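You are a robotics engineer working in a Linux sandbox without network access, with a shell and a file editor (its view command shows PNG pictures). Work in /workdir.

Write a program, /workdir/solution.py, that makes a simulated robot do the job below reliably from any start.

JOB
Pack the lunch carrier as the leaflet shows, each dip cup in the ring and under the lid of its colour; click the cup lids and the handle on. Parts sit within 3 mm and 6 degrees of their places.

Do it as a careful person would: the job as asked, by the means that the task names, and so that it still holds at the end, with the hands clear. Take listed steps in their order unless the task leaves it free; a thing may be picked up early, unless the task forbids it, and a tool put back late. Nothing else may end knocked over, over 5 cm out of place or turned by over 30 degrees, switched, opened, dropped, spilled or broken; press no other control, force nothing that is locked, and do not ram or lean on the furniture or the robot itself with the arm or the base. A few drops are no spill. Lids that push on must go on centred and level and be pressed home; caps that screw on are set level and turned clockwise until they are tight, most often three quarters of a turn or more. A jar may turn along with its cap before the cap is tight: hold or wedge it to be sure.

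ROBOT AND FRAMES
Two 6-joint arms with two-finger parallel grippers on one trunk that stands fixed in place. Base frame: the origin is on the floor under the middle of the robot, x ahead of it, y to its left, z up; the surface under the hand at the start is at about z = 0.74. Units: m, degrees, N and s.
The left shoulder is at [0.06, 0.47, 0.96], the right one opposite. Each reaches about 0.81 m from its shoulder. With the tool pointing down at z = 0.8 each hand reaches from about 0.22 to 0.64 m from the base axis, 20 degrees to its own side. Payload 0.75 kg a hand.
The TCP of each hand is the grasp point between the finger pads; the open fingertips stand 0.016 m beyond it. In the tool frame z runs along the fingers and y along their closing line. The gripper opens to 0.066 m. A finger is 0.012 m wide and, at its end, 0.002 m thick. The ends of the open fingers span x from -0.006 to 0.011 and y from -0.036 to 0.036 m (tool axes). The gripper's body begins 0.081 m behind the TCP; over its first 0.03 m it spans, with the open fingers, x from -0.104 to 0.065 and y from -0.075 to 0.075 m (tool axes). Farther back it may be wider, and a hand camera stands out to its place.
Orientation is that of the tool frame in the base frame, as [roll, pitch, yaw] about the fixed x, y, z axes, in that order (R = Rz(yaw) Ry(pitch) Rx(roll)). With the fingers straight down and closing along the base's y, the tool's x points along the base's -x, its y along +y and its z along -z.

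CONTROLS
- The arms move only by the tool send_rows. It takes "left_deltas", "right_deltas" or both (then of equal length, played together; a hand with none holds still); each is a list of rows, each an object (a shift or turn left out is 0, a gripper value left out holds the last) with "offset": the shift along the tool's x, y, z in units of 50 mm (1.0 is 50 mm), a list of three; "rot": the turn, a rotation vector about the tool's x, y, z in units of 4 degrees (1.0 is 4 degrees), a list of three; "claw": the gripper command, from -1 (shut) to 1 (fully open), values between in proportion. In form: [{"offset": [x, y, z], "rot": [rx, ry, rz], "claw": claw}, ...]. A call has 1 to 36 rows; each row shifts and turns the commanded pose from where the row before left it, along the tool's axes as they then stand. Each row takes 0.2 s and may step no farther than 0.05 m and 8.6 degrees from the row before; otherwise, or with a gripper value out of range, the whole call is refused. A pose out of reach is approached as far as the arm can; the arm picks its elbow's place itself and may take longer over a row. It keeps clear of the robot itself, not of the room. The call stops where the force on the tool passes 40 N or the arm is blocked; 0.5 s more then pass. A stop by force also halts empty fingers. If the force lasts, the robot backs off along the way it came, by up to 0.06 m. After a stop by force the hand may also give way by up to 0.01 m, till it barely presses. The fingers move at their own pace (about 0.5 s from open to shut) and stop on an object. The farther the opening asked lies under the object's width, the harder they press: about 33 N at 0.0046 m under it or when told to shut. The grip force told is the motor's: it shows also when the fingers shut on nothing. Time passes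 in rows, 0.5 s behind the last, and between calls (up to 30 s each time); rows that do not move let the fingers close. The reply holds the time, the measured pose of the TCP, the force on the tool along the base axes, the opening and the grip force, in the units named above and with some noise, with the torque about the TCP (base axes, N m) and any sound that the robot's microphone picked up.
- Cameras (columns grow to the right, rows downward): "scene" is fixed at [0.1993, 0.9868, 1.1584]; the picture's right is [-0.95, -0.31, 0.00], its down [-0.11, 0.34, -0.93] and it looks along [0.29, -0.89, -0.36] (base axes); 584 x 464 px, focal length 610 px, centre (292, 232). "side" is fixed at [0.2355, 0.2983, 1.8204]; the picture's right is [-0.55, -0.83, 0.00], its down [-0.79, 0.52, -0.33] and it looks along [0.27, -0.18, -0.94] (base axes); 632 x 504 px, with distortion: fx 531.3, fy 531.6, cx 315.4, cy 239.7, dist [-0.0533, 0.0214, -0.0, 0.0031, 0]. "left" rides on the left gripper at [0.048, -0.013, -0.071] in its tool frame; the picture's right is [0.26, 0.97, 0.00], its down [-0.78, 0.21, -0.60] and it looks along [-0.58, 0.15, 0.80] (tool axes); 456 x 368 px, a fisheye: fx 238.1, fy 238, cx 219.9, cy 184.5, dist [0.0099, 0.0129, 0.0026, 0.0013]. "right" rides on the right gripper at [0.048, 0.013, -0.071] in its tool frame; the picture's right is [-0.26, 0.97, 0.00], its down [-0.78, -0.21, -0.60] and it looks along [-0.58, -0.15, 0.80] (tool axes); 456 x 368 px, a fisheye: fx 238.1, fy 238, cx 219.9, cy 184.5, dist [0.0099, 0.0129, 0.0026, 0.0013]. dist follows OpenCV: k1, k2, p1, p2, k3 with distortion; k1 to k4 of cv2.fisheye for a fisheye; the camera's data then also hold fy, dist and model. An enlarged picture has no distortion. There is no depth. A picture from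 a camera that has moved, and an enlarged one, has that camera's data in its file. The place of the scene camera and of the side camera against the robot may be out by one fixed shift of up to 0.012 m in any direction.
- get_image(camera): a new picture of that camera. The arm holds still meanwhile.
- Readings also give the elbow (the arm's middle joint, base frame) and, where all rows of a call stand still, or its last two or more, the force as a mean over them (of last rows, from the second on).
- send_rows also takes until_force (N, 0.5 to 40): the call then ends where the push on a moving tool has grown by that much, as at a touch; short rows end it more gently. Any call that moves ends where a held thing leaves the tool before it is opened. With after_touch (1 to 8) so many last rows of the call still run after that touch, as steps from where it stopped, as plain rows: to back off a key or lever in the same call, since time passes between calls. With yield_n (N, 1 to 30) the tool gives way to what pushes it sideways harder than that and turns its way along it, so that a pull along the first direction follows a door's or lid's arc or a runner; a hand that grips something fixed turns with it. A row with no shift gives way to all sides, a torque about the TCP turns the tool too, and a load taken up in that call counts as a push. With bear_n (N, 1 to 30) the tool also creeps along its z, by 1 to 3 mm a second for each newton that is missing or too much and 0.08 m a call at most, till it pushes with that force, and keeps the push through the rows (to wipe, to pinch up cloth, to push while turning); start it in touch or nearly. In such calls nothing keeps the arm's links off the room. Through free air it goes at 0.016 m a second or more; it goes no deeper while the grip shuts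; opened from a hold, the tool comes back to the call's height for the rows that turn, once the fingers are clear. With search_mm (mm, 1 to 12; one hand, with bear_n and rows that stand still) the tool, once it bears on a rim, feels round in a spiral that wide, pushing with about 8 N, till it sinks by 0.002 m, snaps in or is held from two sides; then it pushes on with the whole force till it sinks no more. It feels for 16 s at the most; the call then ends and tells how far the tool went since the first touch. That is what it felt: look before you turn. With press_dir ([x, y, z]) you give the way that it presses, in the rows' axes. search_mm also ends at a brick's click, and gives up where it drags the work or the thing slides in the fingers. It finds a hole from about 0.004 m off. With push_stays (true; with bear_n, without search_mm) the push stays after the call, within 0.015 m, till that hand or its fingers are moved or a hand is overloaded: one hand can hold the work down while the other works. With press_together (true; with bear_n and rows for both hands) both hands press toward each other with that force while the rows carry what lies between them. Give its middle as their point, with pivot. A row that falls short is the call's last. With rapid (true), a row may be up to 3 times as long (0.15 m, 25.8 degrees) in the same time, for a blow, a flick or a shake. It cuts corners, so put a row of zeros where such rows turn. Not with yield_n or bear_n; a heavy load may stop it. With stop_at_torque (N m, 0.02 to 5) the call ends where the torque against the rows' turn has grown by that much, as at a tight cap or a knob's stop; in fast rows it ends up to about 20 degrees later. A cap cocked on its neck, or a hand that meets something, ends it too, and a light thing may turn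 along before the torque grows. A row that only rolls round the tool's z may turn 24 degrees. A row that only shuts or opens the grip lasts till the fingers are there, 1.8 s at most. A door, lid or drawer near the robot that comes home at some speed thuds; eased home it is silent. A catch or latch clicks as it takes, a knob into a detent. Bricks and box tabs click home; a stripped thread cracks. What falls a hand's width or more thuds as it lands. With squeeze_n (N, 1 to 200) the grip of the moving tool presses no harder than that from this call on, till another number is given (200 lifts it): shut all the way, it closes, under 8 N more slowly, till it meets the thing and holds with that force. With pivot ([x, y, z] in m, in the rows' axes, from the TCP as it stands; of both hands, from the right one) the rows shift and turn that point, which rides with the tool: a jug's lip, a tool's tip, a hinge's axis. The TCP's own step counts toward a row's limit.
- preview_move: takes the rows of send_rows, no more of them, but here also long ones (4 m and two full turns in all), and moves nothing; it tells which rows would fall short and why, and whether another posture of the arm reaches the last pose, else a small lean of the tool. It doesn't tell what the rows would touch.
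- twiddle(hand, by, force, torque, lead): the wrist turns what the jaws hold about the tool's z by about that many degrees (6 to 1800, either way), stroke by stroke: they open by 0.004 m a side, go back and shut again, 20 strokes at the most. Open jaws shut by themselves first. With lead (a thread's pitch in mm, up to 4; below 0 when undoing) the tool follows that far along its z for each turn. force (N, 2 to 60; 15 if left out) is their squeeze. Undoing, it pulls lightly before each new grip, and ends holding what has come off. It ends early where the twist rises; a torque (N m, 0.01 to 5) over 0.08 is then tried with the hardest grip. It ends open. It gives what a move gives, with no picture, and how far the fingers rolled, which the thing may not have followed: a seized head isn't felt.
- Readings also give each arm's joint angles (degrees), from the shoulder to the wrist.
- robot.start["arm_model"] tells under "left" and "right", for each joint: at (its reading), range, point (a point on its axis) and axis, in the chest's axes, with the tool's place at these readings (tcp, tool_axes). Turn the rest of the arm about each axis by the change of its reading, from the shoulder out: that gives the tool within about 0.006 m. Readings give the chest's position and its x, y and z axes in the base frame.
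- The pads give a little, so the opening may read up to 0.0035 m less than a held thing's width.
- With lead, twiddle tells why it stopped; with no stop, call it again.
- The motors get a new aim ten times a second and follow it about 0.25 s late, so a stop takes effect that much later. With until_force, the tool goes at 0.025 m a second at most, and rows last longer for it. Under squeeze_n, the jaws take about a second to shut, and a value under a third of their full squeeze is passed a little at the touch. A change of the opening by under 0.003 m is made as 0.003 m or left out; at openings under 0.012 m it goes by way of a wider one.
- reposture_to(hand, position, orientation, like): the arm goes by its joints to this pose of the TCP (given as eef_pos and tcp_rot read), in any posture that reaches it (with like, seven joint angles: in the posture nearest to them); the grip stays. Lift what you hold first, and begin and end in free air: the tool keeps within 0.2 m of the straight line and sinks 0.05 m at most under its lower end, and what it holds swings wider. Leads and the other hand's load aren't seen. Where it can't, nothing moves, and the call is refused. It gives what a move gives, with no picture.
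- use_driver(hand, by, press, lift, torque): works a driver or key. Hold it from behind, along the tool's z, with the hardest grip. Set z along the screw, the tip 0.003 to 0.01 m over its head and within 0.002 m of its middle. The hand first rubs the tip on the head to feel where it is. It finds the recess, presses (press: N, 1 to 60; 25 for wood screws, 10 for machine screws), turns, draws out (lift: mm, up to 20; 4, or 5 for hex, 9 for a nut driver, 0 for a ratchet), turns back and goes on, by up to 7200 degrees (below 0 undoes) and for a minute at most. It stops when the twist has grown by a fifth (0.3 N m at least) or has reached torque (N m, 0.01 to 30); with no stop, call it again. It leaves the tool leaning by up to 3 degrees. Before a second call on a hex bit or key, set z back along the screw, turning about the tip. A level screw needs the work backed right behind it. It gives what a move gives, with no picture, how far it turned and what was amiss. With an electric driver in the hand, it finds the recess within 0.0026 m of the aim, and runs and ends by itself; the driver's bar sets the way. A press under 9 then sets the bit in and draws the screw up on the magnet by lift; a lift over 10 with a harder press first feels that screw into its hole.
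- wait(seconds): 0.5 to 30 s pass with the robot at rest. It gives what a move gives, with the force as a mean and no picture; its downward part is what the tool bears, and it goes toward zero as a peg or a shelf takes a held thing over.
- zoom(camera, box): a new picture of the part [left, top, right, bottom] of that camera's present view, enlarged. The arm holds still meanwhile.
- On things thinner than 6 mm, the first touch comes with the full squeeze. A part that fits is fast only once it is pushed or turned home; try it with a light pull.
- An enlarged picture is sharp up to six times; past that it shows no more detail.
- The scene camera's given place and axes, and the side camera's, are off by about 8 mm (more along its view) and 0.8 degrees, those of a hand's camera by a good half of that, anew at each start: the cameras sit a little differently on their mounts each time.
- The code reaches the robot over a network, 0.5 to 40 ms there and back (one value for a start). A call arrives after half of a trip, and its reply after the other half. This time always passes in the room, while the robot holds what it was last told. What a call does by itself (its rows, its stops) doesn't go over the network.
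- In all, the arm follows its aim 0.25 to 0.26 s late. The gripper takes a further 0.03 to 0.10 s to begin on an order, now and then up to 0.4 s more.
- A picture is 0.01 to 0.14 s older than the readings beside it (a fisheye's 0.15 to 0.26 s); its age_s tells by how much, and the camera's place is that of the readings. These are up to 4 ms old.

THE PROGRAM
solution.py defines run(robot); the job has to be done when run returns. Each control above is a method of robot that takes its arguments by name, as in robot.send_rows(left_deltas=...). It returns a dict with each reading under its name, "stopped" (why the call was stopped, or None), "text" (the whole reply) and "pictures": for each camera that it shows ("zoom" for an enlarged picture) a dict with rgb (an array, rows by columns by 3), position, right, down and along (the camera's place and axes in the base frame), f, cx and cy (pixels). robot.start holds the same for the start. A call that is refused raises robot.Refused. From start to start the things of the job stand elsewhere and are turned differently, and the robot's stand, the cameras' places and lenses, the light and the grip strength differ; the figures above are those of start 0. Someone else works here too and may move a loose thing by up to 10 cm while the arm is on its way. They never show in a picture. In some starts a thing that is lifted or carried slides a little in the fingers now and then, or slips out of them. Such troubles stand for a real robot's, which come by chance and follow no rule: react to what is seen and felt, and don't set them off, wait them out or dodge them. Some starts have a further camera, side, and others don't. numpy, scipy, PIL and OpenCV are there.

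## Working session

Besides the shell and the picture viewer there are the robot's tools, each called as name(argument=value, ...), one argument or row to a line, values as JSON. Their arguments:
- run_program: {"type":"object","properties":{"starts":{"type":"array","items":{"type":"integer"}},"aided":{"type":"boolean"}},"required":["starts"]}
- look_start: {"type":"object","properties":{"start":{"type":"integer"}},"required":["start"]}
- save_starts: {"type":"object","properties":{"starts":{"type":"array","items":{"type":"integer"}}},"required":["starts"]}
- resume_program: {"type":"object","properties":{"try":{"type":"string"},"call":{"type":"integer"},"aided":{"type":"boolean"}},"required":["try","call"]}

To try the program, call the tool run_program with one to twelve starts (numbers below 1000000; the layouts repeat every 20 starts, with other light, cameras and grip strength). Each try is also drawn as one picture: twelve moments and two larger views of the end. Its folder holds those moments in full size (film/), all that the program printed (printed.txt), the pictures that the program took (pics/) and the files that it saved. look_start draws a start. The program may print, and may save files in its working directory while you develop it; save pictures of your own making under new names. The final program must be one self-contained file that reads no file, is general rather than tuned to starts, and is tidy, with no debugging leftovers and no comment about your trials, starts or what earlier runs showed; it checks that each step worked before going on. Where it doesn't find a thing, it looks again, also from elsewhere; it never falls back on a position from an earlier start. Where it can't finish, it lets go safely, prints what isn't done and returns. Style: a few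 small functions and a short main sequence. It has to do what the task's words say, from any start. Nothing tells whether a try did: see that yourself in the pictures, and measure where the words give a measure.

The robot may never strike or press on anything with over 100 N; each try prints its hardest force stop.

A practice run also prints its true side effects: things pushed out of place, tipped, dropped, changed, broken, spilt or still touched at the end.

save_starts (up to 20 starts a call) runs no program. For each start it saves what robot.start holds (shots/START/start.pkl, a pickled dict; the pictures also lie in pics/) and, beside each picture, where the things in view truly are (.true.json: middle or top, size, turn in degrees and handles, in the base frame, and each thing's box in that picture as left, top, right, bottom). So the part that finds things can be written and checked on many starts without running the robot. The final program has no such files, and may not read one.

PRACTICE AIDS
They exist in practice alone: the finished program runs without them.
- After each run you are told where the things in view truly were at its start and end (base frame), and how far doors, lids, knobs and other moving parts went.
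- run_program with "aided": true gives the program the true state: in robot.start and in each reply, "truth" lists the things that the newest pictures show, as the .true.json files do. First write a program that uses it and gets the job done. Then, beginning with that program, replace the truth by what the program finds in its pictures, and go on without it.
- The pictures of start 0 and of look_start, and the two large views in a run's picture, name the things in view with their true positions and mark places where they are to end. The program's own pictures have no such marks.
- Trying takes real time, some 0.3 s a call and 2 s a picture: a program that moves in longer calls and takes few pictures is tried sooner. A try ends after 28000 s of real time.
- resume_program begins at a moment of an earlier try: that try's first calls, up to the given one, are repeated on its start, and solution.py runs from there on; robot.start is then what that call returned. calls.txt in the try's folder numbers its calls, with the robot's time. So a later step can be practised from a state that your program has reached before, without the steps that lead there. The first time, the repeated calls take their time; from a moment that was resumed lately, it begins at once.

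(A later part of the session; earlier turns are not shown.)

```bash
cd /workdir/dev; cat a_geom.py b_shapes.py c_view.py
```

```text
"""Pack the lunch carrier.

Every part is found by fitting its outline to the edges in the hand cameras' pictures. It is then
picked up, brought into line over its place while a camera watches both, lowered, and checked.
Poses are 4 x 4 matrices in the base frame; a part's origin is the middle of its foot.
A "cap" is the lid of a dip cup, and "the lid" is the carrier's.
"""
from contextlib import suppress
from dataclasses import dataclass
from functools import partial
from itertools import product, takewhile

import cv2
import numpy as np
from numpy.linalg import inv, norm
from scipy.spatial import cKDTree
from scipy.spatial.transform import Rotation

TABLE, TRAY = 0.74, 0.744                   # heights of the table top and of a tray's floor
POST, POST_TOP = 0.076, 0.168               # a post's distance from the frame's middle; its height
BASE, TIN_HEIGHT, RIM = 0.006, 0.05, 0.0626
TIN_FLOOR, RING, RING_CIRCLE = 0.007, 0.0074, 0.0337
EAR, PITCH, BAR = 0.0334, 0.045, 0.0522    # heights: a tin's ears, a stacked tin, the handle's bar
SEATS = {'blue tin': 0.007, 'red tin': 0.052, 'yellow tin': 0.097, 'lid': 0.142, 'handle': 0.153}
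CAP_SEAT = 0.021
TIP = np.array([0.0034, 0, 0.016])          # between the fingertips, in the tool frame
OPEN = 0.066
UP = np.array([0, 0, 1.0])
DOWN = np.diag([-1.0, 1, -1, 1])            # tool pointing down, closing along y


class Failed(Exception):
    """A step did not work."""


class Lost(Failed):
    """The carrier is not seen where it stood."""


# ---------------------------------------------------------------- geometry

def shift(x=0.0, y=0.0, z=0.0):
    T = np.eye(4)
    T[:3, 3] = x, y, z
    return T


def turn(x=0.0, y=0.0, z=0.0):
    """The pose turned by a rotation vector in degrees."""
    T = np.eye(4)
    T[:3, :3] = cv2.Rodrigues(np.radians([x, y, z]))[0]
    return T


def angles(T):
    """The rotation vector of a pose, in degrees."""
    return Rotation.from_matrix(T[:3, :3]).as_rotvec(degrees=True)


def turn_about(point, vector):
    return shift(*point) @ turn(*vector) @ shift(*-np.asarray(point))


def apply(T, points):
    return np.asarray(points) @ T[:3, :3].T + T[:3, 3]


def unit(v):
    return v / (norm(v, axis=-1, keepdims=True) + 1e-12)


def heading(v):
    return np.degrees(np.arctan2(v[1], v[0]))


def wrap(angle, period=360):
    return (angle + period / 2) % period - period / 2


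def lean(T):
    """The rotation vector, in degrees, that would stand a pose upright."""
    return np.degrees(np.cross(T[:3, 2], UP))


# ---------------------------------------------------------------- outlines
# An outline takes the eye's place in the part's frame and gives the edges seen from there, as
# pieces (points, directions along the edge, directions out of the part, kind of contrast).

def circle(radius, z, count, x=0.0):
    a = (np.arange(count) + 0.5) * 2 * np.pi / count
    out = np.c_[np.cos(a), np.sin(a), 0 * a]
    return out * radius + [x, 0, z], np.cross(UP, out), out


def segment(a, b, count, out):
    a, b = np.array(a, float), np.array(b, float)
    points = a + np.outer((np.arange(count) + 1) / (count + 1), b - a)
    return points, np.tile(unit(b - a), (count, 1)), np.tile(out, (count, 1))


def tube(points, along, radius, eye, kind):
    out = unit(np.cross(along, points - eye))
    return [(points + s * radius * out, along, s * out, kind) for s in (-1, 1)]


def cylinder(a, b, radius, eye, kind, count, ends=(0, 1), inner=False):
    """A cylinder's silhouette; with inner, also the edge between its side and its visible end."""
    a, b = np.array(a, float), np.array(b, float)
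    axis = unit(b - a)
    side = eye - a - (eye - a) @ axis * axis
    front, across, limb = unit(side), np.cross(axis, unit(side)), radius / max(radius, norm(side))
    pieces = []
    for s in (-1, 1) if limb < 0.8 else ():
        out = front * limb + s * across * np.sqrt(1 - limb ** 2)
        steps = max(2, int(count * norm(b - a) / (2 * np.pi * max(radius, 0.008))))
        pieces.append((*segment(a + radius * out, b + radius * out, steps, out), kind))
    ring = circle(1, 0, count)[0]
    out, facing = ring[:, :2] @ [front, across], ring[:, 0] > limb
    for middle, up in [((a, -axis), (b, axis))[i] for i in ends]:
        capped = (eye - middle) @ up > 0
        for seen, contrast in (facing != capped, kind), (facing & capped & inner, 'any'):
            pieces.append((middle + radius * out[seen], np.cross(axis, out[seen]), out[seen] + up, contrast))
    return pieces


def only(pieces, test):
    masks = [test(piece[0]) for piece in pieces]
    return [(p[m], along[m], out[m], kind) for (p, along, out, kind), m in zip(pieces, masks)]


def clear_of(eye, radius, low, high, solid=True):
    """A test for points not hidden from the eye by an upright cylinder, or by its wall alone."""
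    def test(points):
        ray = points[:, None] + unit(eye - points)[:, None] * np.linspace(0.001, 0.16, 80)[:, None]
        r = np.hypot(ray[..., 0], ray[..., 1])
        return ~((r < radius) & (solid | (r > radius - 0.005)) & (ray[..., 2] > low) & (ray[..., 2] < high)).any(1)
    return test


def placed(outline, T, eye):
    """An outline as seen in another frame, in which its part has the pose T."""
    R = T[:3, :3].T
    return [(apply(T, p), along @ R, out @ R, kind) for p, along, out, kind in outline(apply(inv(T), eye))]


def finger_edges(gap, side, back=0.03):
    """A finger's outer and inner edge, each from its tip to so far back."""
    tips = np.array([[0.0083, 0.0019, 0.016], [-0.0015, 0, 0.016]])
    slopes = np.array([[0.204, 0.436, -1], [-0.347, 0.097, -1]])
    return (np.stack([tips, tips + back * slopes], 1) + [0, gap / 2, 0]) * [1, side, 1]


def fingers_outline(eye):
    pieces = []
    for s in -1, 1:
        outer, inner = finger_edges(OPEN, s)
        pieces += [(*segment(*outer, 20, (1, 0.3 * s, 0)), 'dark'), (*segment(*inner, 20, (-1, -s, 0)), 'dark'),
                   (*segment(outer[0] - [0, 0.0019 * s, 0], inner[0], 8, (0, -s, 1)), 'dark')]
    return pieces


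def tray_outline(eye):
    corners = [(-0.17, -0.155), (0.17, -0.155), (0.17, 0.155), (-0.17, 0.155)]
    return [(*segment((*a, 0.013), (*b, 0.013), 24, (*np.add(a, b), 0)), 'pale')
            for a, b in zip(corners, corners[1:] + corners[:1])]


def posts_outline(eye):
    pieces = []
    for x in -POST, POST:
        pieces += cylinder((x, 0, BASE), (x, 0, POST_TOP - 0.002), 0.003, eye, 'any', 14, ends=())
        pieces.append((*circle(0.0015, POST_TOP, 8, x), 'any'))
    return pieces


def disc_outline(eye):
    return [(*circle(0.0655, BASE, 90), 'pale')]


def frame_outline(eye):
    pieces = only(disc_outline(eye), lambda p: abs(p[:, 1]) > 0.012)
    for s in -1, 1:
        corners = np.array([(0.066, -0.01, BASE), (0.085, -0.01, BASE), (0.085, 0.01, BASE), (0.066, 0.01, BASE)])
        corners[:, 0] *= s
        pieces += [(*segment(a, b, 6, np.cross(b - a, UP)), 'any') for a, b in zip(corners, corners[1:])]
    return pieces + posts_outline(eye)


def rim_outline(eye):
    return tube(*circle(RIM, 0.0486, 100)[:2], 0.0015, eye, 'dark')


def ears_outline(eye):
    pieces = []
    for x in -POST, POST:
        pieces += cylinder((x, 0, EAR), (x, 0, 0.0424), 0.00925, eye, 'any', 24, inner=True)
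        pieces.append((*circle(0.006, 0.0424, 16, x), 'any'))
    return pieces


def tin_outline(colour, eye):
    wall = cylinder((0, 0, 0.0045), (0, 0, 0.046), 0.0636, eye, colour, 60, ends=(0,))
    return rim_outline(eye) + only(ears_outline(eye), clear_of(eye, 0.064, 0, TIN_HEIGHT)) + wall


def ring_outline(colour, eye):
    points, along, out = circle(0.01796, 0.0064, 48)
    foot = only([(*circle(0.0206, 0, 48), colour)], lambda p: p @ eye > 0.0103 * norm(eye[:2]) + 0.0004)
    return [(*circle(0.0206, RING, 48), colour), (points, along, -out, colour)] + foot


def cup_outline(colour, eye):
    return cylinder((0, 0, 0.0008), (0, 0, 0.026), 0.01685, eye, colour, 60)


def cup_top_outline(colour, eye):
    near_rim = only([(*circle(0.0165, 0.027, 60), 'any')], lambda p: p @ (eye * [1, 1, 0]) > 0)
    return only(cup_outline(colour, eye), lambda p: p[:, 2] > 0.012) + near_rim


def cap_outline(colour, eye):
    top = cylinder((0, 0, 0), (0, 0, 0.0105), 0.0188, eye, colour, 60, ends=(1,), inner=True)[-2:]
    return top + cylinder((0, 0, 0.0003), (0, 0, 0.009), 0.0197, eye, colour, 60, ends=(0,))


def lid_outline(eye):
    return (cylinder((0, 0, 0.005), (0, 0, 0.0075), 0.064, eye, 'blue', 100)
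            + cylinder((0, 0, 0.0215), (0, 0, 0.0294), 0.0119, eye, 'dark', 30))


def stack_outline(packed, eye):
    """The frame with these tins, and perhaps the lid, packed into it."""
    if not packed:
        return frame_outline(eye)
    top = SEATS[packed[:3][-1]] + PITCH
    pieces = only(posts_outline(eye), lambda p: (p[:, 2] > top) | ((top - p[:, 2]) % PITCH > 0.02))
    for name in packed[:-1]:
        pieces += placed(ears_outline, shift(z=SEATS[name]), eye)
    topmost = placed(PARTS[packed[-1]].outline, shift(z=SEATS[packed[-1]]), eye)
    return only(pieces, clear_of(eye, 0.064, 0, top + 0.005)) + topmost


def handle_outline(eye):
    pieces = cylinder((-0.0361, 0, BAR), (0.0361, 0, BAR), 0.00894, eye, 'wood', 36)
    bend, radius = np.linspace(0, np.pi / 2, 7), 0.01585
    wire = np.r_[np.linspace((0.04, 0, BAR), (0.057, 0, BAR), 6),
                 np.c_[POST - radius * (1 - np.sin(bend)), 0 * bend, BAR - radius * (1 - np.cos(bend))],
                 np.linspace((POST, 0, 0.033), (POST, 0, 0.026), 3)]
    for s in -1, 1:
        points = wire * [s, 1, 1]
        pieces += tube(points, unit(np.gradient(points, axis=0)), 0.003, eye, 'any')
        pieces += cylinder((s * POST, 0, 0), (s * POST, 0, 0.02135), 0.00894, eye, 'any', 24, inner=True)
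    return pieces


# ---------------------------------------------------------------- pictures

# Hue, its tolerance, and the chroma of a clear patch, in the plane of log(R / G) and log(G / B).
PAINTS = {'red': (3, 15, 0.45), 'wood': (24, 20, 0.45), 'yellow': (76, 17, 0.68), 'green': (140, 40, 0.12),
          'blue': (240, 30, 0.3), 'pale': (235, 180, 0)}
TYPICAL = {'red': 0.4 + 0.04j, 'yellow': 0.2 + 0.55j, 'green': -0.35 + 0.35j, 'blue': -0.1 - 0.15j}


def chroma(colour):
    return colour[..., 0] - colour[..., 1] + 1j * (colour[..., 1] - colour[..., 2])


def best_fit(fits):
    return max(fits, key=lambda fit: fit[1])


class View:
    """A picture with its camera's pose, to which outlines are fitted."""

    def __init__(self, picture, pose):
        self.picture, self.pose = picture, pose
        colour = np.log(cv2.GaussianBlur(np.float32(picture['rgb']), (0, 0), 0.8) + 30)
        self.free = np.ones(colour.shape[:2], np.uint8)
        self.layers, self.paint = {'any': colour, 'dark': -1.7 * colour.max(2)}, {}
        for kind, (hue, tolerance, _) in PAINTS.items():
            turned = chroma(colour) * np.exp(-1j * np.radians(hue))
            self.layers[kind] = np.float32(2.5 * turned.real)
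            self.paint[kind] = np.float32(abs(turned) * (abs(np.angle(turned, deg=True)) <= tolerance))

    def project(self, points):
        p, local = self.picture, (np.asarray(points) - self.pose[:3, 3]) @ self.pose[:3, :3]
        scale = 1 / np.maximum(local[..., 2], 1e-3)
        if p.get('model') == 'fisheye':
            r = np.hypot(local[..., 0], local[..., 1]) + 1e-12
            angle = np.arctan2(r, local[..., 2])
            scale = angle * np.polyval([*p['dist'][::-1], 1], angle ** 2) / r
        return local[..., :2] * scale[..., None] * [p['f'], p.get('fy', p['f'])] + [p['cx'] - 0.5, p['cy'] - 0.5]

    def hide(self, points):
        """Leave out the part of the picture that these points span."""
        hull = cv2.convexHull(np.int32(np.clip(self.project(points), -9000, 9000)))
        cv2.fillConvexPoly(self.free, hull, 0)
        cv2.polylines(self.free, [hull], True, 0, 7)

    @staticmethod
    def sample(image, pixels):
        """An image at an array (rows, columns, 2) of pixels, always with an axis for channels."""
        pixels = np.float32(np.clip(pixels, -9000, 9000))
        mode = cv2.BORDER_CONSTANT if image.dtype == np.uint8 else cv2.BORDER_REPLICATE
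        return cv2.remap(image, pixels, None, cv2.INTER_LINEAR, borderMode=mode).reshape(*pixels.shape[:2], -1)

    def sees(self, points):
        return self.sample(self.free, self.project(points)[None])[0, :, 0] > 0

    def trace(self, outline, T):
        """For each kind of contrast: the outline's points, their pixels and their outward normals."""
        pieces = placed(outline, T, self.pose[:3, 3])
        for kind in dict.fromkeys(piece[3] for piece in pieces if len(piece[0])):
            points, along, out = (np.concatenate([p[i] for p in pieces if p[3] == kind]) for i in range(3))
            pixels = self.project(points)
            normals = unit(self.project(points + 1e-4 * along) - pixels)[:, ::-1] * [1, -1]
            normals *= np.sign(((self.project(points + 1e-4 * unit(out)) - pixels) * normals).sum(1))[:, None]
            yield kind, points, pixels, normals

    def patches(self, colour, z):
        """The middles of the strong and the faint patches of a paint, taken to lie at this height."""
        grid = np.stack(np.meshgrid(np.arange(0.2, 0.8, 0.002), np.arange(-0.6, 0.8, 0.002), z), -1)[:, :, 0]
        pixels, spots = self.project(grid), []
        for share in 1, 0.72:
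            mask = self.sample(self.free * (self.paint[colour] > share * PAINTS[colour][2]), pixels)
            _, _, stats, middles = cv2.connectedComponentsWithStats(mask)
            new = [grid[round(row), round(column)] for column, row in middles[1:][stats[1:, cv2.CC_STAT_AREA] > 25]]
            spots += [spot for spot in new if all(norm(spot - old) > 0.006 for old in spots)]
        return spots

    def painted(self, points, colour):
        """The share of these points at which the picture clearly shows a paint."""
        return np.mean(self.sample(self.paint[colour] * self.free, self.project(points)[None]) > PAINTS[colour][2])

    def colour_at(self, points):
        """The paint that comes nearest to what the picture shows at these points."""
        seen = chroma(np.median(self.sample(self.layers['any'], self.project(points)[None])[0], axis=0))
        return min(TYPICAL, key=lambda colour: abs(seen - TYPICAL[colour]))

    def across(self, point):
        """Two directions across the view at a point, and the size of a pixel there."""
        ways = np.linalg.svd([point - self.pose[:3, 3]])[2][1:]
        return ways, 1e-3 / norm(self.project(point + 1e-3 * ways) - self.project(point), axis=1).mean()

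    def search(self, outline, poses, span, fineness=14, level=False):
        """Of these poses, each moved by up to span across the view or level, the one best on edges."""
        across, pixel = self.across(poses[0][:3, 3])
        blur = max(1.2, span / pixel / fineness)
        steps = np.linspace(-span, span, 2 * int(span / (1.3 * blur * pixel) + 0.5) + 1)
        moves = np.stack(np.meshgrid(steps, steps), -1).reshape(-1, 2) @ (np.eye(2, 3) if level else across)
        slopes, best = {}, (-1, poses[0])
        for T in poses:
            score, count = 0, 0
            for kind, points, _, normals in self.trace(outline, T):
                if kind not in slopes:
                    soft = cv2.GaussianBlur(self.layers[kind], (0, 0), blur)
                    slopes[kind] = [cv2.Sobel(soft, cv2.CV_32F, *d, scale=blur / 8) for d in ((1, 0), (0, 1))]
                at = self.project(points + moves[:, None])
                gx, gy = (self.sample(g, at) for g in slopes[kind])
                slope = gx * normals[:, :1] + gy * normals[:, 1:]
                slope = (slope ** 2).sum(2) if kind == 'any' else np.minimum(slope[..., 0], 0) ** 2
                skew = ((gx * normals[:, 1:] - gy * normals[:, :1]) ** 2).sum(2)
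                free = self.sample(self.free, at)[..., 0] > 0
                score = score + np.where(free, slope / (slope + 0.04 ** 2 + 6 * skew), 0.2).sum(1)
                count += len(points)
            if score.max() / count > best[0]:
                best = score.max() / count, shift(*moves[score.argmax()]) @ T
        return best[1], blur, best[0]

    def edges(self, kind, pixels, normals, reach):
        """Along each normal: where edges lie, how clear they are, and whether the point is in view."""
        steps = np.arange(-reach, reach + 1.0)
        line = pixels[:, None] + normals[:, None] * steps[:, None]
        a, b, c = (self.sample(self.layers[kind], line + k * normals[:, None, ::-1] * [1, -1]) for k in (-1.5, 0, 1.5))
        slope = np.gradient(a + b + c, axis=1) / 3
        slope = norm(slope, axis=2) if kind == 'any' else -slope[..., 0]
        before, here, after = slope[:, :-2], slope[:, 1:-1], slope[:, 2:]
        free = self.sample(self.free, line)[..., 0] > 0
        skew = 0.8 * norm(c - a, axis=2)[:, 1:-1]
        weight = (here > np.maximum(before, 0)) * (here >= after) * here ** 2 / (here ** 2 + 0.05 ** 2 + skew ** 2)
        offset = steps[1:-1] + np.clip(0.5 * (before - after) / np.minimum(before - 2 * here + after, -1e-9), -0.5, 0.5)
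        return offset, weight * free[:, 1:-1], free[:, reach]

    def fit(self, outline, T, blur, slack):
        """Draw the outline on to the nearest edges, ever more finely.

        slack: how far the pose may be out (m along the axes, degrees about them).
        Gives the pose, the share of the outline in view that lies on edges, and the covariance.
        """
        first, prior = T, 1 / np.r_[slack[:3], np.radians(slack[3:])] ** 2
        finest = max(0.7, 0.00025 / self.across(T[:3, 3])[1])
        for width in [*np.geomspace(max(2 * blur, finest), finest, 9), finest]:
            traced = list(self.trace(outline, T))
            points, pixels, normals = (np.concatenate([t[i] for t in traced]) for i in (1, 2, 3))
            found = [self.edges(kind, px, n, int(3 * width + 3)) for kind, _, px, n in traced]
            offset, weight, seen = map(np.concatenate, zip(*found))
            G = np.stack([((self.project(points + 1e-5 * e) - pixels) * normals).sum(1) / 1e-5 for e in np.eye(3)], 1)
            J, step = np.c_[G, np.cross(points - T[:3, 3], G)], np.zeros(6)
            gone = np.r_[T[:3, 3] - first[:3, 3], np.radians(angles(T @ inv(first)))]
            for _ in range(4):
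                pull = weight * np.exp(-0.5 * ((offset - (J @ step)[:, None]) / width) ** 2)
                match = pull.sum(1) / (pull.sum(1) + 0.15)
                target = (pull * offset).sum(1) / (pull.sum(1) + 1e-12)
                weighted = J.T * match / (2 * width) ** 2
                covariance = inv(weighted @ J + np.diag(prior))
                step = covariance @ (weighted @ target - prior * gone)
            T = shift(*step[:3]) @ turn_about(T[:3, 3], np.degrees(step[3:])) @ T
        return T, (match * seen).sum() / max(seen.sum(), 0.4 * len(seen)), covariance

    def locate(self, outline, poses, span, tilt=4.0):
        """Search and fit. A fit may stick at a wrong lean, so it is also tried from other leans."""
        T, blur, _ = self.search(outline, poses, span)
        slack = 0.015, 0.015, 0.015, tilt, tilt, 5
        unleaned = self.fit(outline, T, blur + 0.5, (*slack[:3], 0.2, 0.2, 5))[0]
        best = best_fit([self.fit(outline, T, blur + 0.5, slack), self.fit(outline, unleaned, 0.5, slack)])
        while 0.3 < best[1] < 0.73:
            leaning = [turn_about(best[0][:3, 3], tilt / 2 * turn(z=a)[:3, 0]) @ best[0] for a in range(0, 360, 45)]
            other = best_fit(self.fit(outline, T, 1.5, slack) for T in leaning)
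            if other[1] < best[1] + 0.02:
                break
            best = other
        return best

    def refine(self, outline, T, slack):
        """Correct a pose that is nearly known, from as much of the outline as is in view."""
        return self.fit(outline, T, slack / self.across(T[:3, 3])[1] / 2, (slack, slack, slack, 0.5, 0.5, 1))
```

```bash
cd /workdir/dev; cat d_arm.py e_world.py
```

```text
# ---------------------------------------------------------------- arms

UPPER, FORE, HAND = 0.3058, 0.3, 0.2
CRUISE = 1.02
WRIST_TO_TOOL = turn(y=-90) @ DOWN


def eased(steps):
    """Shares of a way from 0 to 1, with a gentle start and end and no step over 1 / steps."""
    share = np.linspace(0, 1, int(1.3 * steps) + 2)
    return share - 0.3 * np.sin(2 * np.pi * share) / (2 * np.pi)


def camera_pose(picture):
    T = shift(*picture['position'])
    T[:3, :3] = Rotation.from_matrix(np.transpose([picture[k] for k in ('right', 'down', 'along')])).as_matrix()
    return T


class Arm:
    """One arm. It learns how its tool truly leans and by how many degrees each joint trails its command."""

    def __init__(self, robot, side):
        self.robot, self.side = robot, side
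        self.shoulder = np.array(robot.start['arm_model'][side]['point'][1]) + robot.start['chest position']
        self.clicked = False                # whether a click was heard during the present step
        self.take(robot.start)
        self.wide = View(robot.start['pictures'][side], np.eye(4))
        self.camera = self.told_camera = inv(self.read) @ camera_pose(self.wide.picture)
        self.command = None                 # the pose last commanded, when it is known
        self.offsets, self.doubt = np.zeros(7), np.diag([2, 2, 2, 1.5, 2, 0.5, 0.5]) ** 2
        self.sag, self.friction = np.array([[0, 1.25, -0.6, 0, 0.35, 0], [0.15, 0.95, 0.5, 0.15, 0.25, 0.2]])
        self.finger_fit = 0.7
        self.load = self.held = None        # the name of the part in the fingers; its pose in the tool frame

    def take(self, reply):
        self.read = shift(*reply[self.side + '_eef_pos'])
        self.read[:3, :3] = Rotation.from_euler('xyz', reply[self.side + '_tcp_rot'], degrees=True).as_matrix()
        self.gap, self.force = reply[self.side + '_finger_gap'], np.array(reply[self.side + '_wrist_force'])
        self.reply, self.mount = reply, None
        self.clicked |= any(word in reply['text'] for word in ('snap', 'click'))

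    def wrist(self, T):
        return T[:3, 3] - HAND * T[:3, 2] - self.shoulder

    def joints(self, T):
        """The joint angles for a pose, in degrees: waist, shoulder, elbow and the wrist's three."""
        w = self.wrist(T)
        d = np.clip(norm(w), 0.05, UPPER + FORE - 1e-6)
        lift = np.degrees(np.arcsin(w[2] / norm(w)) + np.arccos((UPPER ** 2 + d ** 2 - FORE ** 2) / (2 * UPPER * d)))
        bend = np.degrees(np.arccos((d ** 2 - UPPER ** 2 - FORE ** 2) / (2 * UPPER * FORE)))
        M = inv(turn(z=heading(w)) @ turn(y=bend - lift)) @ T @ inv(WRIST_TO_TOOL)
        pitch = np.degrees(np.arccos(np.clip(M[0, 0], -1, 1)))
        return np.array([heading(w), lift, bend, heading((-M[2, 0], M[1, 0])), pitch, heading((M[0, 2], M[0, 1]))])

    def forward(self, q):
        return (shift(*self.shoulder) @ turn(z=q[0]) @ turn(y=-q[1]) @ shift(UPPER) @ turn(y=q[2]) @ shift(FORE)
                @ turn(x=q[3]) @ turn(y=q[4]) @ shift(HAND) @ turn(x=q[5]) @ WRIST_TO_TOOL)

    def reaches(self, T, stretch=0.594):
        T = self.as_read(T)
        _, lift, _, roll, pitch, spin = self.joints(T)
        in_range = lift > 12 and abs(roll) < 150 and 15 < pitch < 122 and abs(spin) < 165
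        return in_range and 0.2 < norm(self.wrist(T)) < stretch

    def drawn_in(self, T, stretch):
        """The pose, moved towards the shoulder as far as needed to keep it within this stretch."""
        w = self.wrist(T)
        excess = max(0, norm(w[:2]) - np.sqrt(stretch ** 2 - w[2] ** 2))
        return shift(*-excess * unit(w[:2])) @ T

    def error_axes(self, T):
        """The axes about which the offsets of the joints and of the camera's mount turn the tool."""
        q = self.joints(T)
        forearm = turn(z=q[0]) @ turn(y=q[2] - q[1])
        return np.c_[UP, forearm[:3, 1], forearm[:3, 0], (forearm @ turn(x=q[3]))[:3, 1], T[:3, 2], T[:3, :2]]

    def as_read(self, T):
        return turn_about(T[:3, 3], -self.error_axes(T) @ self.offsets) @ T

    def as_true(self, T):
        return turn_about(T[:3, 3], self.error_axes(T) @ self.offsets) @ T

    @property
    def pose(self):
        """Where the tool is thought to be."""
        return self.as_true(self.read)

    def learn(self, T, covariance, square=False):
        """Improve the offsets from a thing seen at T that stands upright, or also square to the robot.

        Gives the pose of the thing, corrected.
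        """
        axes, n = self.error_axes(self.read), 3 if square else 2
        misses = (lean(T) - heading(T[:, 0]) * UP)[:n]
        noise = np.degrees(1) ** 2 * covariance[3:3 + n, 3:3 + n] + 0.3 ** 2 * np.eye(n)
        self.doubt = self.doubt + 0.15 ** 2 * np.eye(7)
        gain = self.doubt @ axes[:n].T @ inv(axes[:n] @ self.doubt @ axes[:n].T + noise)
        self.offsets = self.offsets + gain @ misses
        self.doubt = self.doubt - gain @ axes[:n] @ self.doubt
        return turn_about(self.read[:3, 3], axes @ gain @ misses) @ T

    def anchor(self):
        """Command the arm outright to stay where it is, so that the steps which follow start from a known pose."""
        self.command = self.forward(self.joints(self.read) + self.sag)
        with suppress(self.robot.Refused):
            self.take(self.robot.reposture_to(
                hand=self.side, position=self.command[:3, 3].tolist(), like=self.reply[self.side + '_joint angles'],
                orientation=Rotation.from_matrix(self.command[:3, :3]).as_euler('xyz', degrees=True).tolist()))

    def play(self, rows, **options):
        """Send rows, and tell whether they ran to their end. If not, the commanded pose is no longer known."""
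        self.take(self.robot.send_rows(**{self.side + '_deltas': rows}, **options))
        if self.reply['stopped'] or 'out of reach' in self.reply['text']:
            self.command = None
            return False
        return True

    def send(self, poses):
        """Command a series of poses, with more between them where a step is too long for one row."""
        rows = []
        for T in poses:
            step, self.command = inv(self.command) @ T, T
            count = int(max(norm(step[:3, 3]) / 0.048, norm(angles(step)) / 8.4)) + 1
            for k in range(count):
                offset = step[:3, 3] @ turn(*angles(step) * k / count)[:3, :3]
                rows.append({'offset': (offset / count / 0.05).tolist(), 'rot': (angles(step) / count / 4).tolist()})
        for first in range(0, len(rows), 36):
            if not self.play(rows[first:first + 36]):
                raise Failed(f"the {self.side} arm stopped: {self.reply['stopped'] or 'out of reach'}")

    def straight(self, goal, spin, stride):
        """The joint angles along the straight way to a pose, turning about the vertical by spin."""
        start = self.read
        way, rest = goal[:3, 3] - start[:3, 3], angles(inv(turn(z=spin) @ start) @ goal)
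        poses = [shift(*s * way) @ turn_about(start[:3, 3], s * spin * UP) @ start @ turn(*s * rest)
                 for s in eased(max(norm(way) / stride, (abs(spin) + norm(rest)) / 7))]
        return np.array([self.joints(self.drawn_in(T, 0.597)) for T in poses])

    def path(self, goal, stride):
        """The joint angles on the way to a pose: straight if the wrist can follow, or else joint by joint."""
        spin = wrap(2 * heading(Rotation.from_matrix((goal @ inv(self.read))[:3, :3]).as_quat()[:1:-1]))
        ways = [self.straight(goal, s, stride) for s in (spin, spin - np.copysign(360, spin))]
        first, change = ways[0][0], ways[0][-1] - ways[0][0]
        ways = [q for q in ways
                if q[:, 4].max() < 124 and abs(q[:, [3, 5]]).max() < 175 and abs(np.diff(q, axis=0)).max() < 20]
        return min(ways, key=len, default=first + np.outer(eased(abs(change).max() / 4), change))

    def move(self, T, stride=0.04, adapt=True):
        """Go straight to a pose, each joint commanded as far beyond it as it will trail.

        adapt: take what is missing at the end as sag; not for moves that may end on something.
        """
        if self.command is None:
            self.anchor()
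        path = self.path(self.as_read(T), stride)
        poses, side = [], np.zeros(6)
        for q, change in zip(path[1:], np.diff(path, axis=0)):
            side = np.where(abs(change) > 0.04, np.sign(change), side)
            poses.append(self.forward(q + self.sag + side * self.friction))
        self.send(poses + [poses[-1]])
        miss = adapt * np.clip(wrap(path[-1] - self.joints(self.read)), -0.8, 0.8)
        self.sag, self.friction = self.sag + 0.4 * miss, np.maximum(0.05, self.friction + 0.2 * side * miss)

    def raised(self, T, rise):
        return self.drawn_in(shift(z=rise) @ T, 0.575)

    def above(self, T):
        """A pose over this one, at a height that clears everything."""
        return self.raised(T, max(0, CRUISE - T[2, 3]))

    def travel(self, T):
        """Go up, across and down to a pose."""
        for end in self.pose, T:
            if end[2, 3] < CRUISE - 0.02:
                self.move(self.above(end))
        self.move(T)

    def park(self):
        T = shift(0.3, np.copysign(0.38, self.shoulder[1]), 1.05) @ DOWN
        if norm(self.read[:3, 3] - T[:3, 3]) > 0.02:
            self.travel(T)

    def stir(self, angle):
        """Circle twice from the wrist, so that a part which bears on a rim slips into place."""
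        wrist = self.wrist(self.command) + self.shoulder
        self.send([turn_about(wrist, turn(z=36 * k)[:3, 0] * angle * min(1, k / 4, (28 - k) / 4)) @ self.command
                   for k in range(1, 29)])

    def grip(self, gap, **options):
        """Set the fingers. A stop by force halts them, so they are then set once more."""
        rows = [{'claw': float(min(1, 2 * gap / OPEN - 1))}]
        if not self.play(rows, **options):
            self.play(rows, **options)

    def look(self, points=None, margin=0.0):
        """A picture by the hand's camera: the whole one, or enlarged about these points."""
        if points is None:
            picture = self.robot.get_image(camera=self.side)['pictures'][self.side]
        else:
            local = apply(inv(self.pose @ self.camera), points)
            pixels, size = self.wide.project(local), self.wide.free.shape[::-1]
            border = margin * self.wide.picture['f'] / norm(local, axis=1).mean()
            low = np.clip(pixels.min(0) - border, 0, np.subtract(size, 60))
            high = np.clip(pixels.max(0) + border, low + 60, size)
            picture = self.robot.zoom(camera=self.side, box=[int(k) for k in (*low, *high)])['pictures']['zoom']
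        if self.mount is None:
            self.mount = inv(self.read) @ camera_pose(picture)
        self.read = camera_pose(picture) @ inv(self.mount)          # the arm creeps between its readings
        view = View(picture, self.pose @ self.camera)
        self.hide_fingers(view)
        return view

    def hide_fingers(self, view):
        for s in -1, 1:
            edges = np.concatenate([finger_edges(self.gap, s, back) for back in (0.02, 0.04, 0.07)]).reshape(-1, 3)
            view.hide(apply(self.pose, np.r_[edges, [[-0.03, s * (self.gap / 2 + 0.035), -0.05]]]))

    def find_fingers(self):
        """Correct the camera's place on the hand by where it sees the open fingers."""
        view = self.look(apply(self.pose, [[0.02, -0.06, -0.014], [-0.03, 0.06, -0.014], [0.025, 0, 0.016]]))
        view.pose, view.free[:] = self.told_camera, 1
        towards = unit(TIP - self.told_camera[:3, 3])
        guesses = [shift(*d * towards) for d in np.arange(-0.016, 0.017, 0.002)]
        T, blur, _ = view.search(fingers_outline, guesses, 0.012)
        T, quality, _ = view.fit(fingers_outline, T, blur, (0.01, 0.01, 0.01, 0.3, 0.3, 0.3))
        if quality > self.finger_fit:
            self.finger_fit, self.camera = quality, inv(T) @ self.told_camera


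# ---------------------------------------------------------------- the parts

def pinch(point, yaw=0, tilt=0):
    """The tool with its fingertips at a point, leaning towards its camera's side by tilt."""
    return shift(*point) @ turn(z=yaw) @ turn(y=-tilt) @ DOWN @ shift(*-TIP)


def upturned(height):
    return shift(z=height) @ turn(x=180)


def on_side(radius, middle):
    """A round part lying with its top towards x and this height of it over the origin."""
    return shift(z=radius) @ turn(y=90) @ shift(z=-middle)


@dataclass
class Part:
    outline: callable
    radius: float = 0.0
    colour: str = None
    paint: tuple = (0, 0)           # radius and height of a circle on which the colour shows
    key: callable = None            # a round piece of the outline, for a quick search
    grasps: list = None             # poses of the tool in the part's frame
    width: float = 0.0              # between the fingers
    squeeze: float = 200
    symmetry: int = 15              # a turn by so many degrees leaves it the same
    distance: float = 0.15          # of the camera, for a close look
    top: callable = None            # what shows of it in its place, if not all
    least: float = 0.62             # share of its outline that has to lie on edges at a close look
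    height: float = 0.0             # of a part that is small enough to be turned over
    lying: tuple = ()               # its poses on its side


COLOURS = 'red', 'yellow', 'green'
LYING = shift(z=0.0095) @ turn(x=90) @ shift(z=-BAR)            # the handle on its side
TILTS = 0, 12, 24, 36
POST_GRASPS = [pinch((POST, 0, 0.128), side + a, tilt)
               for side in (90, -90) for a in (0, -15, 15, -30, 30) for tilt in TILTS]
RIM_GRASPS = [turn(z=a) @ pinch((0, 0.063, 0.033), side, tilt)
              for a in (0, -20, 20, -40, 40) for side in (0, 180) for tilt in TILTS]
BAR_GRASPS = [turn_about(BAR * UP, (roll, 0, 0)) @ pinch((0, 0, 0.046), side, tilt)
              for roll in range(-90, 91, 15) for side in (0, 180) for tilt in (0, -15, 15)]
PARTS = {
    'frame': Part(frame_outline, 0.07, None, (0, 0.06), disc_outline, POST_GRASPS, 0.006, 200, 180, 0.27),
    'lid': Part(lid_outline, 0.064, 'blue', (0.045, 0.01), None, [pinch(0.02 * UP, 0, tilt) for tilt in (*TILTS, 45)],
                0.024, distance=0.2),
    'handle': Part(handle_outline, 0.085, 'wood', (0.003, BAR), None, BAR_GRASPS, 0.018, 200, 180, 0.22, least=0.48,
                   lying=(LYING, turn(z=180) @ LYING)),
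}
for c in 'blue', 'red', 'yellow':
    PARTS[c + ' tin'] = Part(partial(tin_outline, c), 0.07, c, (0.0636, 0.025), rim_outline,
                             RIM_GRASPS, 0.003, 200, 180, 0.23)
for c in COLOURS:
    PARTS[c + ' cup'] = Part(partial(cup_outline, c), 0.017, c, (0.0168, 0.018), None,
                             [pinch(0.014 * UP, 0, tilt) for tilt in TILTS[1:]], 0.0337, 10,
                             top=partial(cup_top_outline, c), height=0.027, lying=(on_side(0.0169, 0.0135),))
    PARTS[c + ' cap'] = Part(partial(cap_outline, c), 0.02, c, (0.01, 0.0105), None,
                             [pinch(0.002 * UP, 0, tilt) for tilt in TILTS], 0.039, 20,
                             least=0.47, height=0.0105, lying=(on_side(0.0197, 0.005),))
LOOSE = list(PARTS)
PARTS.update({side + ' tray': Part(tray_outline) for side in ('left', 'right')})
PARTS.update({c + ' ring': Part(partial(ring_outline, c), 0.021, c, (0.0193, RING)) for c in COLOURS})


def outline_points(outline, T, eye=UP * 9):
    return np.concatenate([piece[0] for piece in placed(outline, T, eye)])


def turned(name, T):
    """The poses that a part at T may equally be said to have."""
    return [T @ turn(z=a) for a in range(0, 360, PARTS[name].symmetry)]


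def stood(T):
    """The pose made upright, about a point a little above its foot."""
    return turn_about(apply(T, 0.025 * UP), lean(T)) @ T


def askew(name, T):
    """Whether a tin or the frame rests on something with one side, as on a tray's rim."""
    return PARTS[name].key is not None and norm(lean(T)) > 4


def fallen(T):
    return T[2, 2] < 0.7


def lowered(T, eye, z):
    """A pose seen by an eye, brought to a known height along the line of sight."""
    ray = T[:3, 3] - eye
    return shift(*ray * (z - T[2, 3]) / ray[2]) @ T


def least(name, T):
    """The share of a part's outline that has to lie on edges; less if it lies on its side, with its ends in shade."""
    return 0.45 if PARTS[name].height and fallen(T) else PARTS[name].least


def turning_grasps(height):
    """Grasps for a small part on either end or on its side; the slanting ones serve for a quarter turn."""
    return [end @ pinch((x, 0, height / 2 + z), 0, tilt) for end in (np.eye(4), upturned(height))
            for x, z, tilt in ((0, -0.003, 12), (0.002, 0, 50), (0.004, 0, 90))]


# ---------------------------------------------------------------- finding the parts

LOOKOUTS = {'left': [(0.34, 0.26), (0.46, 0.3), (0.56, 0.36), (0.36, 0.08), (0.34, 0.52), (0.48, 0.56), (0.48, 0.16)],
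            'right': [(0.34, -0.1), (0.46, -0.15), (0.55, -0.25), (0.32, -0.3), (0.44, -0.36), (0.28, 0.02)]}
RIGHT_FIRST = 'right tray', 'lid', 'handle', 'yellow tin', 'yellow cap', 'green cap'    # sought by the right arm first


def guesses(view, name, floor, upset):
    """The poses at which a part may rest at this height in a wide picture, the likeliest first."""
    part, found = PARTS[name], []
    if part.colour and not part.key:
        for rest in np.eye(4), *part.lying * (upset or name == 'handle'):
            yaws = range(0, 180, 6) if fallen(rest) or name == 'handle' else [0]
            for x, y, _ in view.patches(part.colour, floor + apply(rest, part.paint[1] * UP)[2]):
                poses = [shift(x, y, floor) @ turn(z=a) @ rest for a in yaws]
                found.append(view.search(part.outline, poses, 0.008 if name == 'handle' else 0.016, level=True))
    else:
        spots = np.array([(x, y, floor) for x in np.arange(0.28, 0.7, 0.1) for y in np.arange(-0.4, 0.7, 0.1)])
        for spot in spots[view.sees(spots)]:
            T, _, score = view.search(part.key or part.outline, [shift(*spot)], 0.06, 25 if part.key else 10, True)
            if score > 0.3:
                poses = [T @ turn(z=a) for a in (range(0, 180, 5) if part.key else range(-8, 9, 2))]
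                found.append(view.search(part.outline, poses, 0.003 if part.key else 0.02, 4, True))
    distinct = []
    for T, _, score in sorted(found, key=lambda f: -f[2]):
        if score > 0.3 and all(norm(T[:2, 3] - other[:2, 3]) > 0.02 for other in distinct):
            distinct.append(T)
    return distinct


def has_colour(view, name, T):
    """Whether a part shows its colour on its near side. A tin seen from straight above shows none."""
    part, eye = PARTS[name], apply(inv(T), view.pose[:3, 3])
    if part.colour not in TYPICAL:
        return True
    points = apply(T, circle(*part.paint, 60)[0])
    near = sorted(points[view.sees(points)], key=lambda point: norm(point - view.pose[:3, 3]))[:12]
    hidden = not near or name.endswith('tin') and norm(eye[:2]) - part.paint[0] < 0.15 * eye[2]
    return not hidden and view.colour_at(np.array(near)) == part.colour


def hollow(view, name, T):
    """Whether the upper end of a small part shows a rim with an inner wall."""
    part = PARTS[name]
    rings = [apply(T, circle(part.radius - inward, part.height, 60)[0]) for inward in np.arange(0.0022, 0.007, 0.0004)]
    return np.percentile(np.ptp(view.sample(view.layers['dark'], view.project(rings)), axis=0), 80) > 0.28


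def examine(arm, name, T, span, identify=False):
    """Look closely at a resting part expected within span of T. Gives its pose, or None."""
    part = PARTS[name]
    view = arm.look(outline_points(part.outline, T), span + 0.004)
    seen, quality, covariance = view.locate(part.outline, [T], span)
    shown = view.sees(outline_points(part.outline, seen, view.pose[:3, 3])).mean()
    if quality < least(name, seen) or shown < 0.6 or abs(seen[2, 3] - T[2, 3]) > 0.015:
        return None
    if identify and not has_colour(view, name, seen):
        return None
    if name == 'handle' or askew(name, seen) or fallen(seen):
        return seen
    return stood(arm.learn(seen, covariance, 'tray' in name) if part.key or 'tray' in name else seen)


class Bench:
    """The two arms; where the parts were last seen, where they were taken from, and how they sit in the frame."""

    def __init__(self, robot):
        self.left, self.right = self.arms = Arm(robot, 'left'), Arm(robot, 'right')
        self.places, self.homes, self.stack = {}, {}, {}
        self.upset = set()                  # small parts that may have fallen over
        self.finders = {name: self.right if name in RIGHT_FIRST else self.left for name in PARTS}

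    def other(self, arm):
        return self.right if arm is self.left else self.left

    @property
    def clicked(self):
        return self.left.clicked or self.right.clicked

    def restack(self, F):
        """Note a new pose of the frame, and with it of all that is packed."""
        self.places.update({name: F @ T for name, T in self.stack.items()})

    def taken(self, T):
        """Whether a known part already stands at this place."""
        return any(norm(T[:2, 3] - place[:2, 3]) < 0.8 * PARTS[name].radius
                   for name, place in self.places.items() if name != 'handle')

    def scan(self, arm, names):
        """Look for these parts from where the arm is."""
        if arm.finger_fit < 0.8:
            arm.find_fingers()
        wide = arm.look()
        if len(self.stack) > 1 and 'frame' in self.places:
            wide.hide(np.concatenate([outline_points(PARTS[name].outline, self.places[name]) for name in self.stack]))
        for name in names:
            wide.pose = arm.pose @ arm.camera
            floor = TABLE + self.stack[name][2, 3] if name in self.stack else TRAY if PARTS[name].colour else TABLE
            likely = lambda T: (T[1, 3] > 0.1) == name.startswith('left') if 'tray' in name else not self.taken(T)
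            for T in [*filter(likely, guesses(wide, name, floor, name in self.upset))][:3]:
                seen = examine(arm, name, T, 0.006, identify=True)
                if seen is not None:
                    self.places[name] = seen if askew(name, seen) else lowered(seen, wide.pose[:3, 3], T[2, 3])
                    break

    def find(self, arm, names):
        """Look for these parts from one place after another, till all are found."""
        self.other(arm).park()
        arm.grip(OPEN)
        for x, y in LOOKOUTS[arm.side]:
            missing = [name for name in names if name not in self.places]
            if missing or arm.finger_fit < 0.8:
                arm.travel(shift(x, y, 1.05) @ DOWN)
                self.scan(arm, missing)

    def locate(self, name):
        for arm in self.finders[name], self.other(self.finders[name]):
            if name not in self.places:
                self.find(arm, [name])
        if name not in self.places:
            raise Failed(f'the {name} was not found')
        return self.places[name]

    def survey(self):
        """Find all that is not known. Each arm begins with its tray, which tells it how its camera leans."""
        for arm in self.arms:
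            self.locate(arm.side + ' tray')
            missing = [name for name in LOOSE if name not in self.places and self.finders[name] is arm]
            if missing:
                self.find(arm, missing)
        for name in LOOSE:
            if not PARTS[name].height:      # a small part may lie hidden till its turn comes
                self.locate(name)

    def aboard(self, T):
        """Whether a place is in or on the carrier."""
        return 'frame' in self.stack and norm((T - self.places['frame'])[:2, 3]) < 0.07

    def forget(self, *names):
        """Have these parts looked for anew, unless they are aboard."""
        for name in names:
            if name in self.places and not self.aboard(self.places[name]):
                self.finders[name] = self.left if self.places.pop(name)[1, 3] > 0 else self.right
                self.homes.pop(name, None)

    def find_carrier(self):
        """Look for the carrier anew, by the topmost of its large parts."""
        top = [name for name in self.stack if name == 'frame' or name in SEATS][-1]
        old = {name: self.places.pop(name) for name in self.stack}
        try:
            T = min(turned(top, self.locate(top)), key=lambda T: norm(angles(T @ inv(old[top]))))
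        finally:
            self.places.update(old)
        self.restack(T @ inv(self.stack[top]))
```

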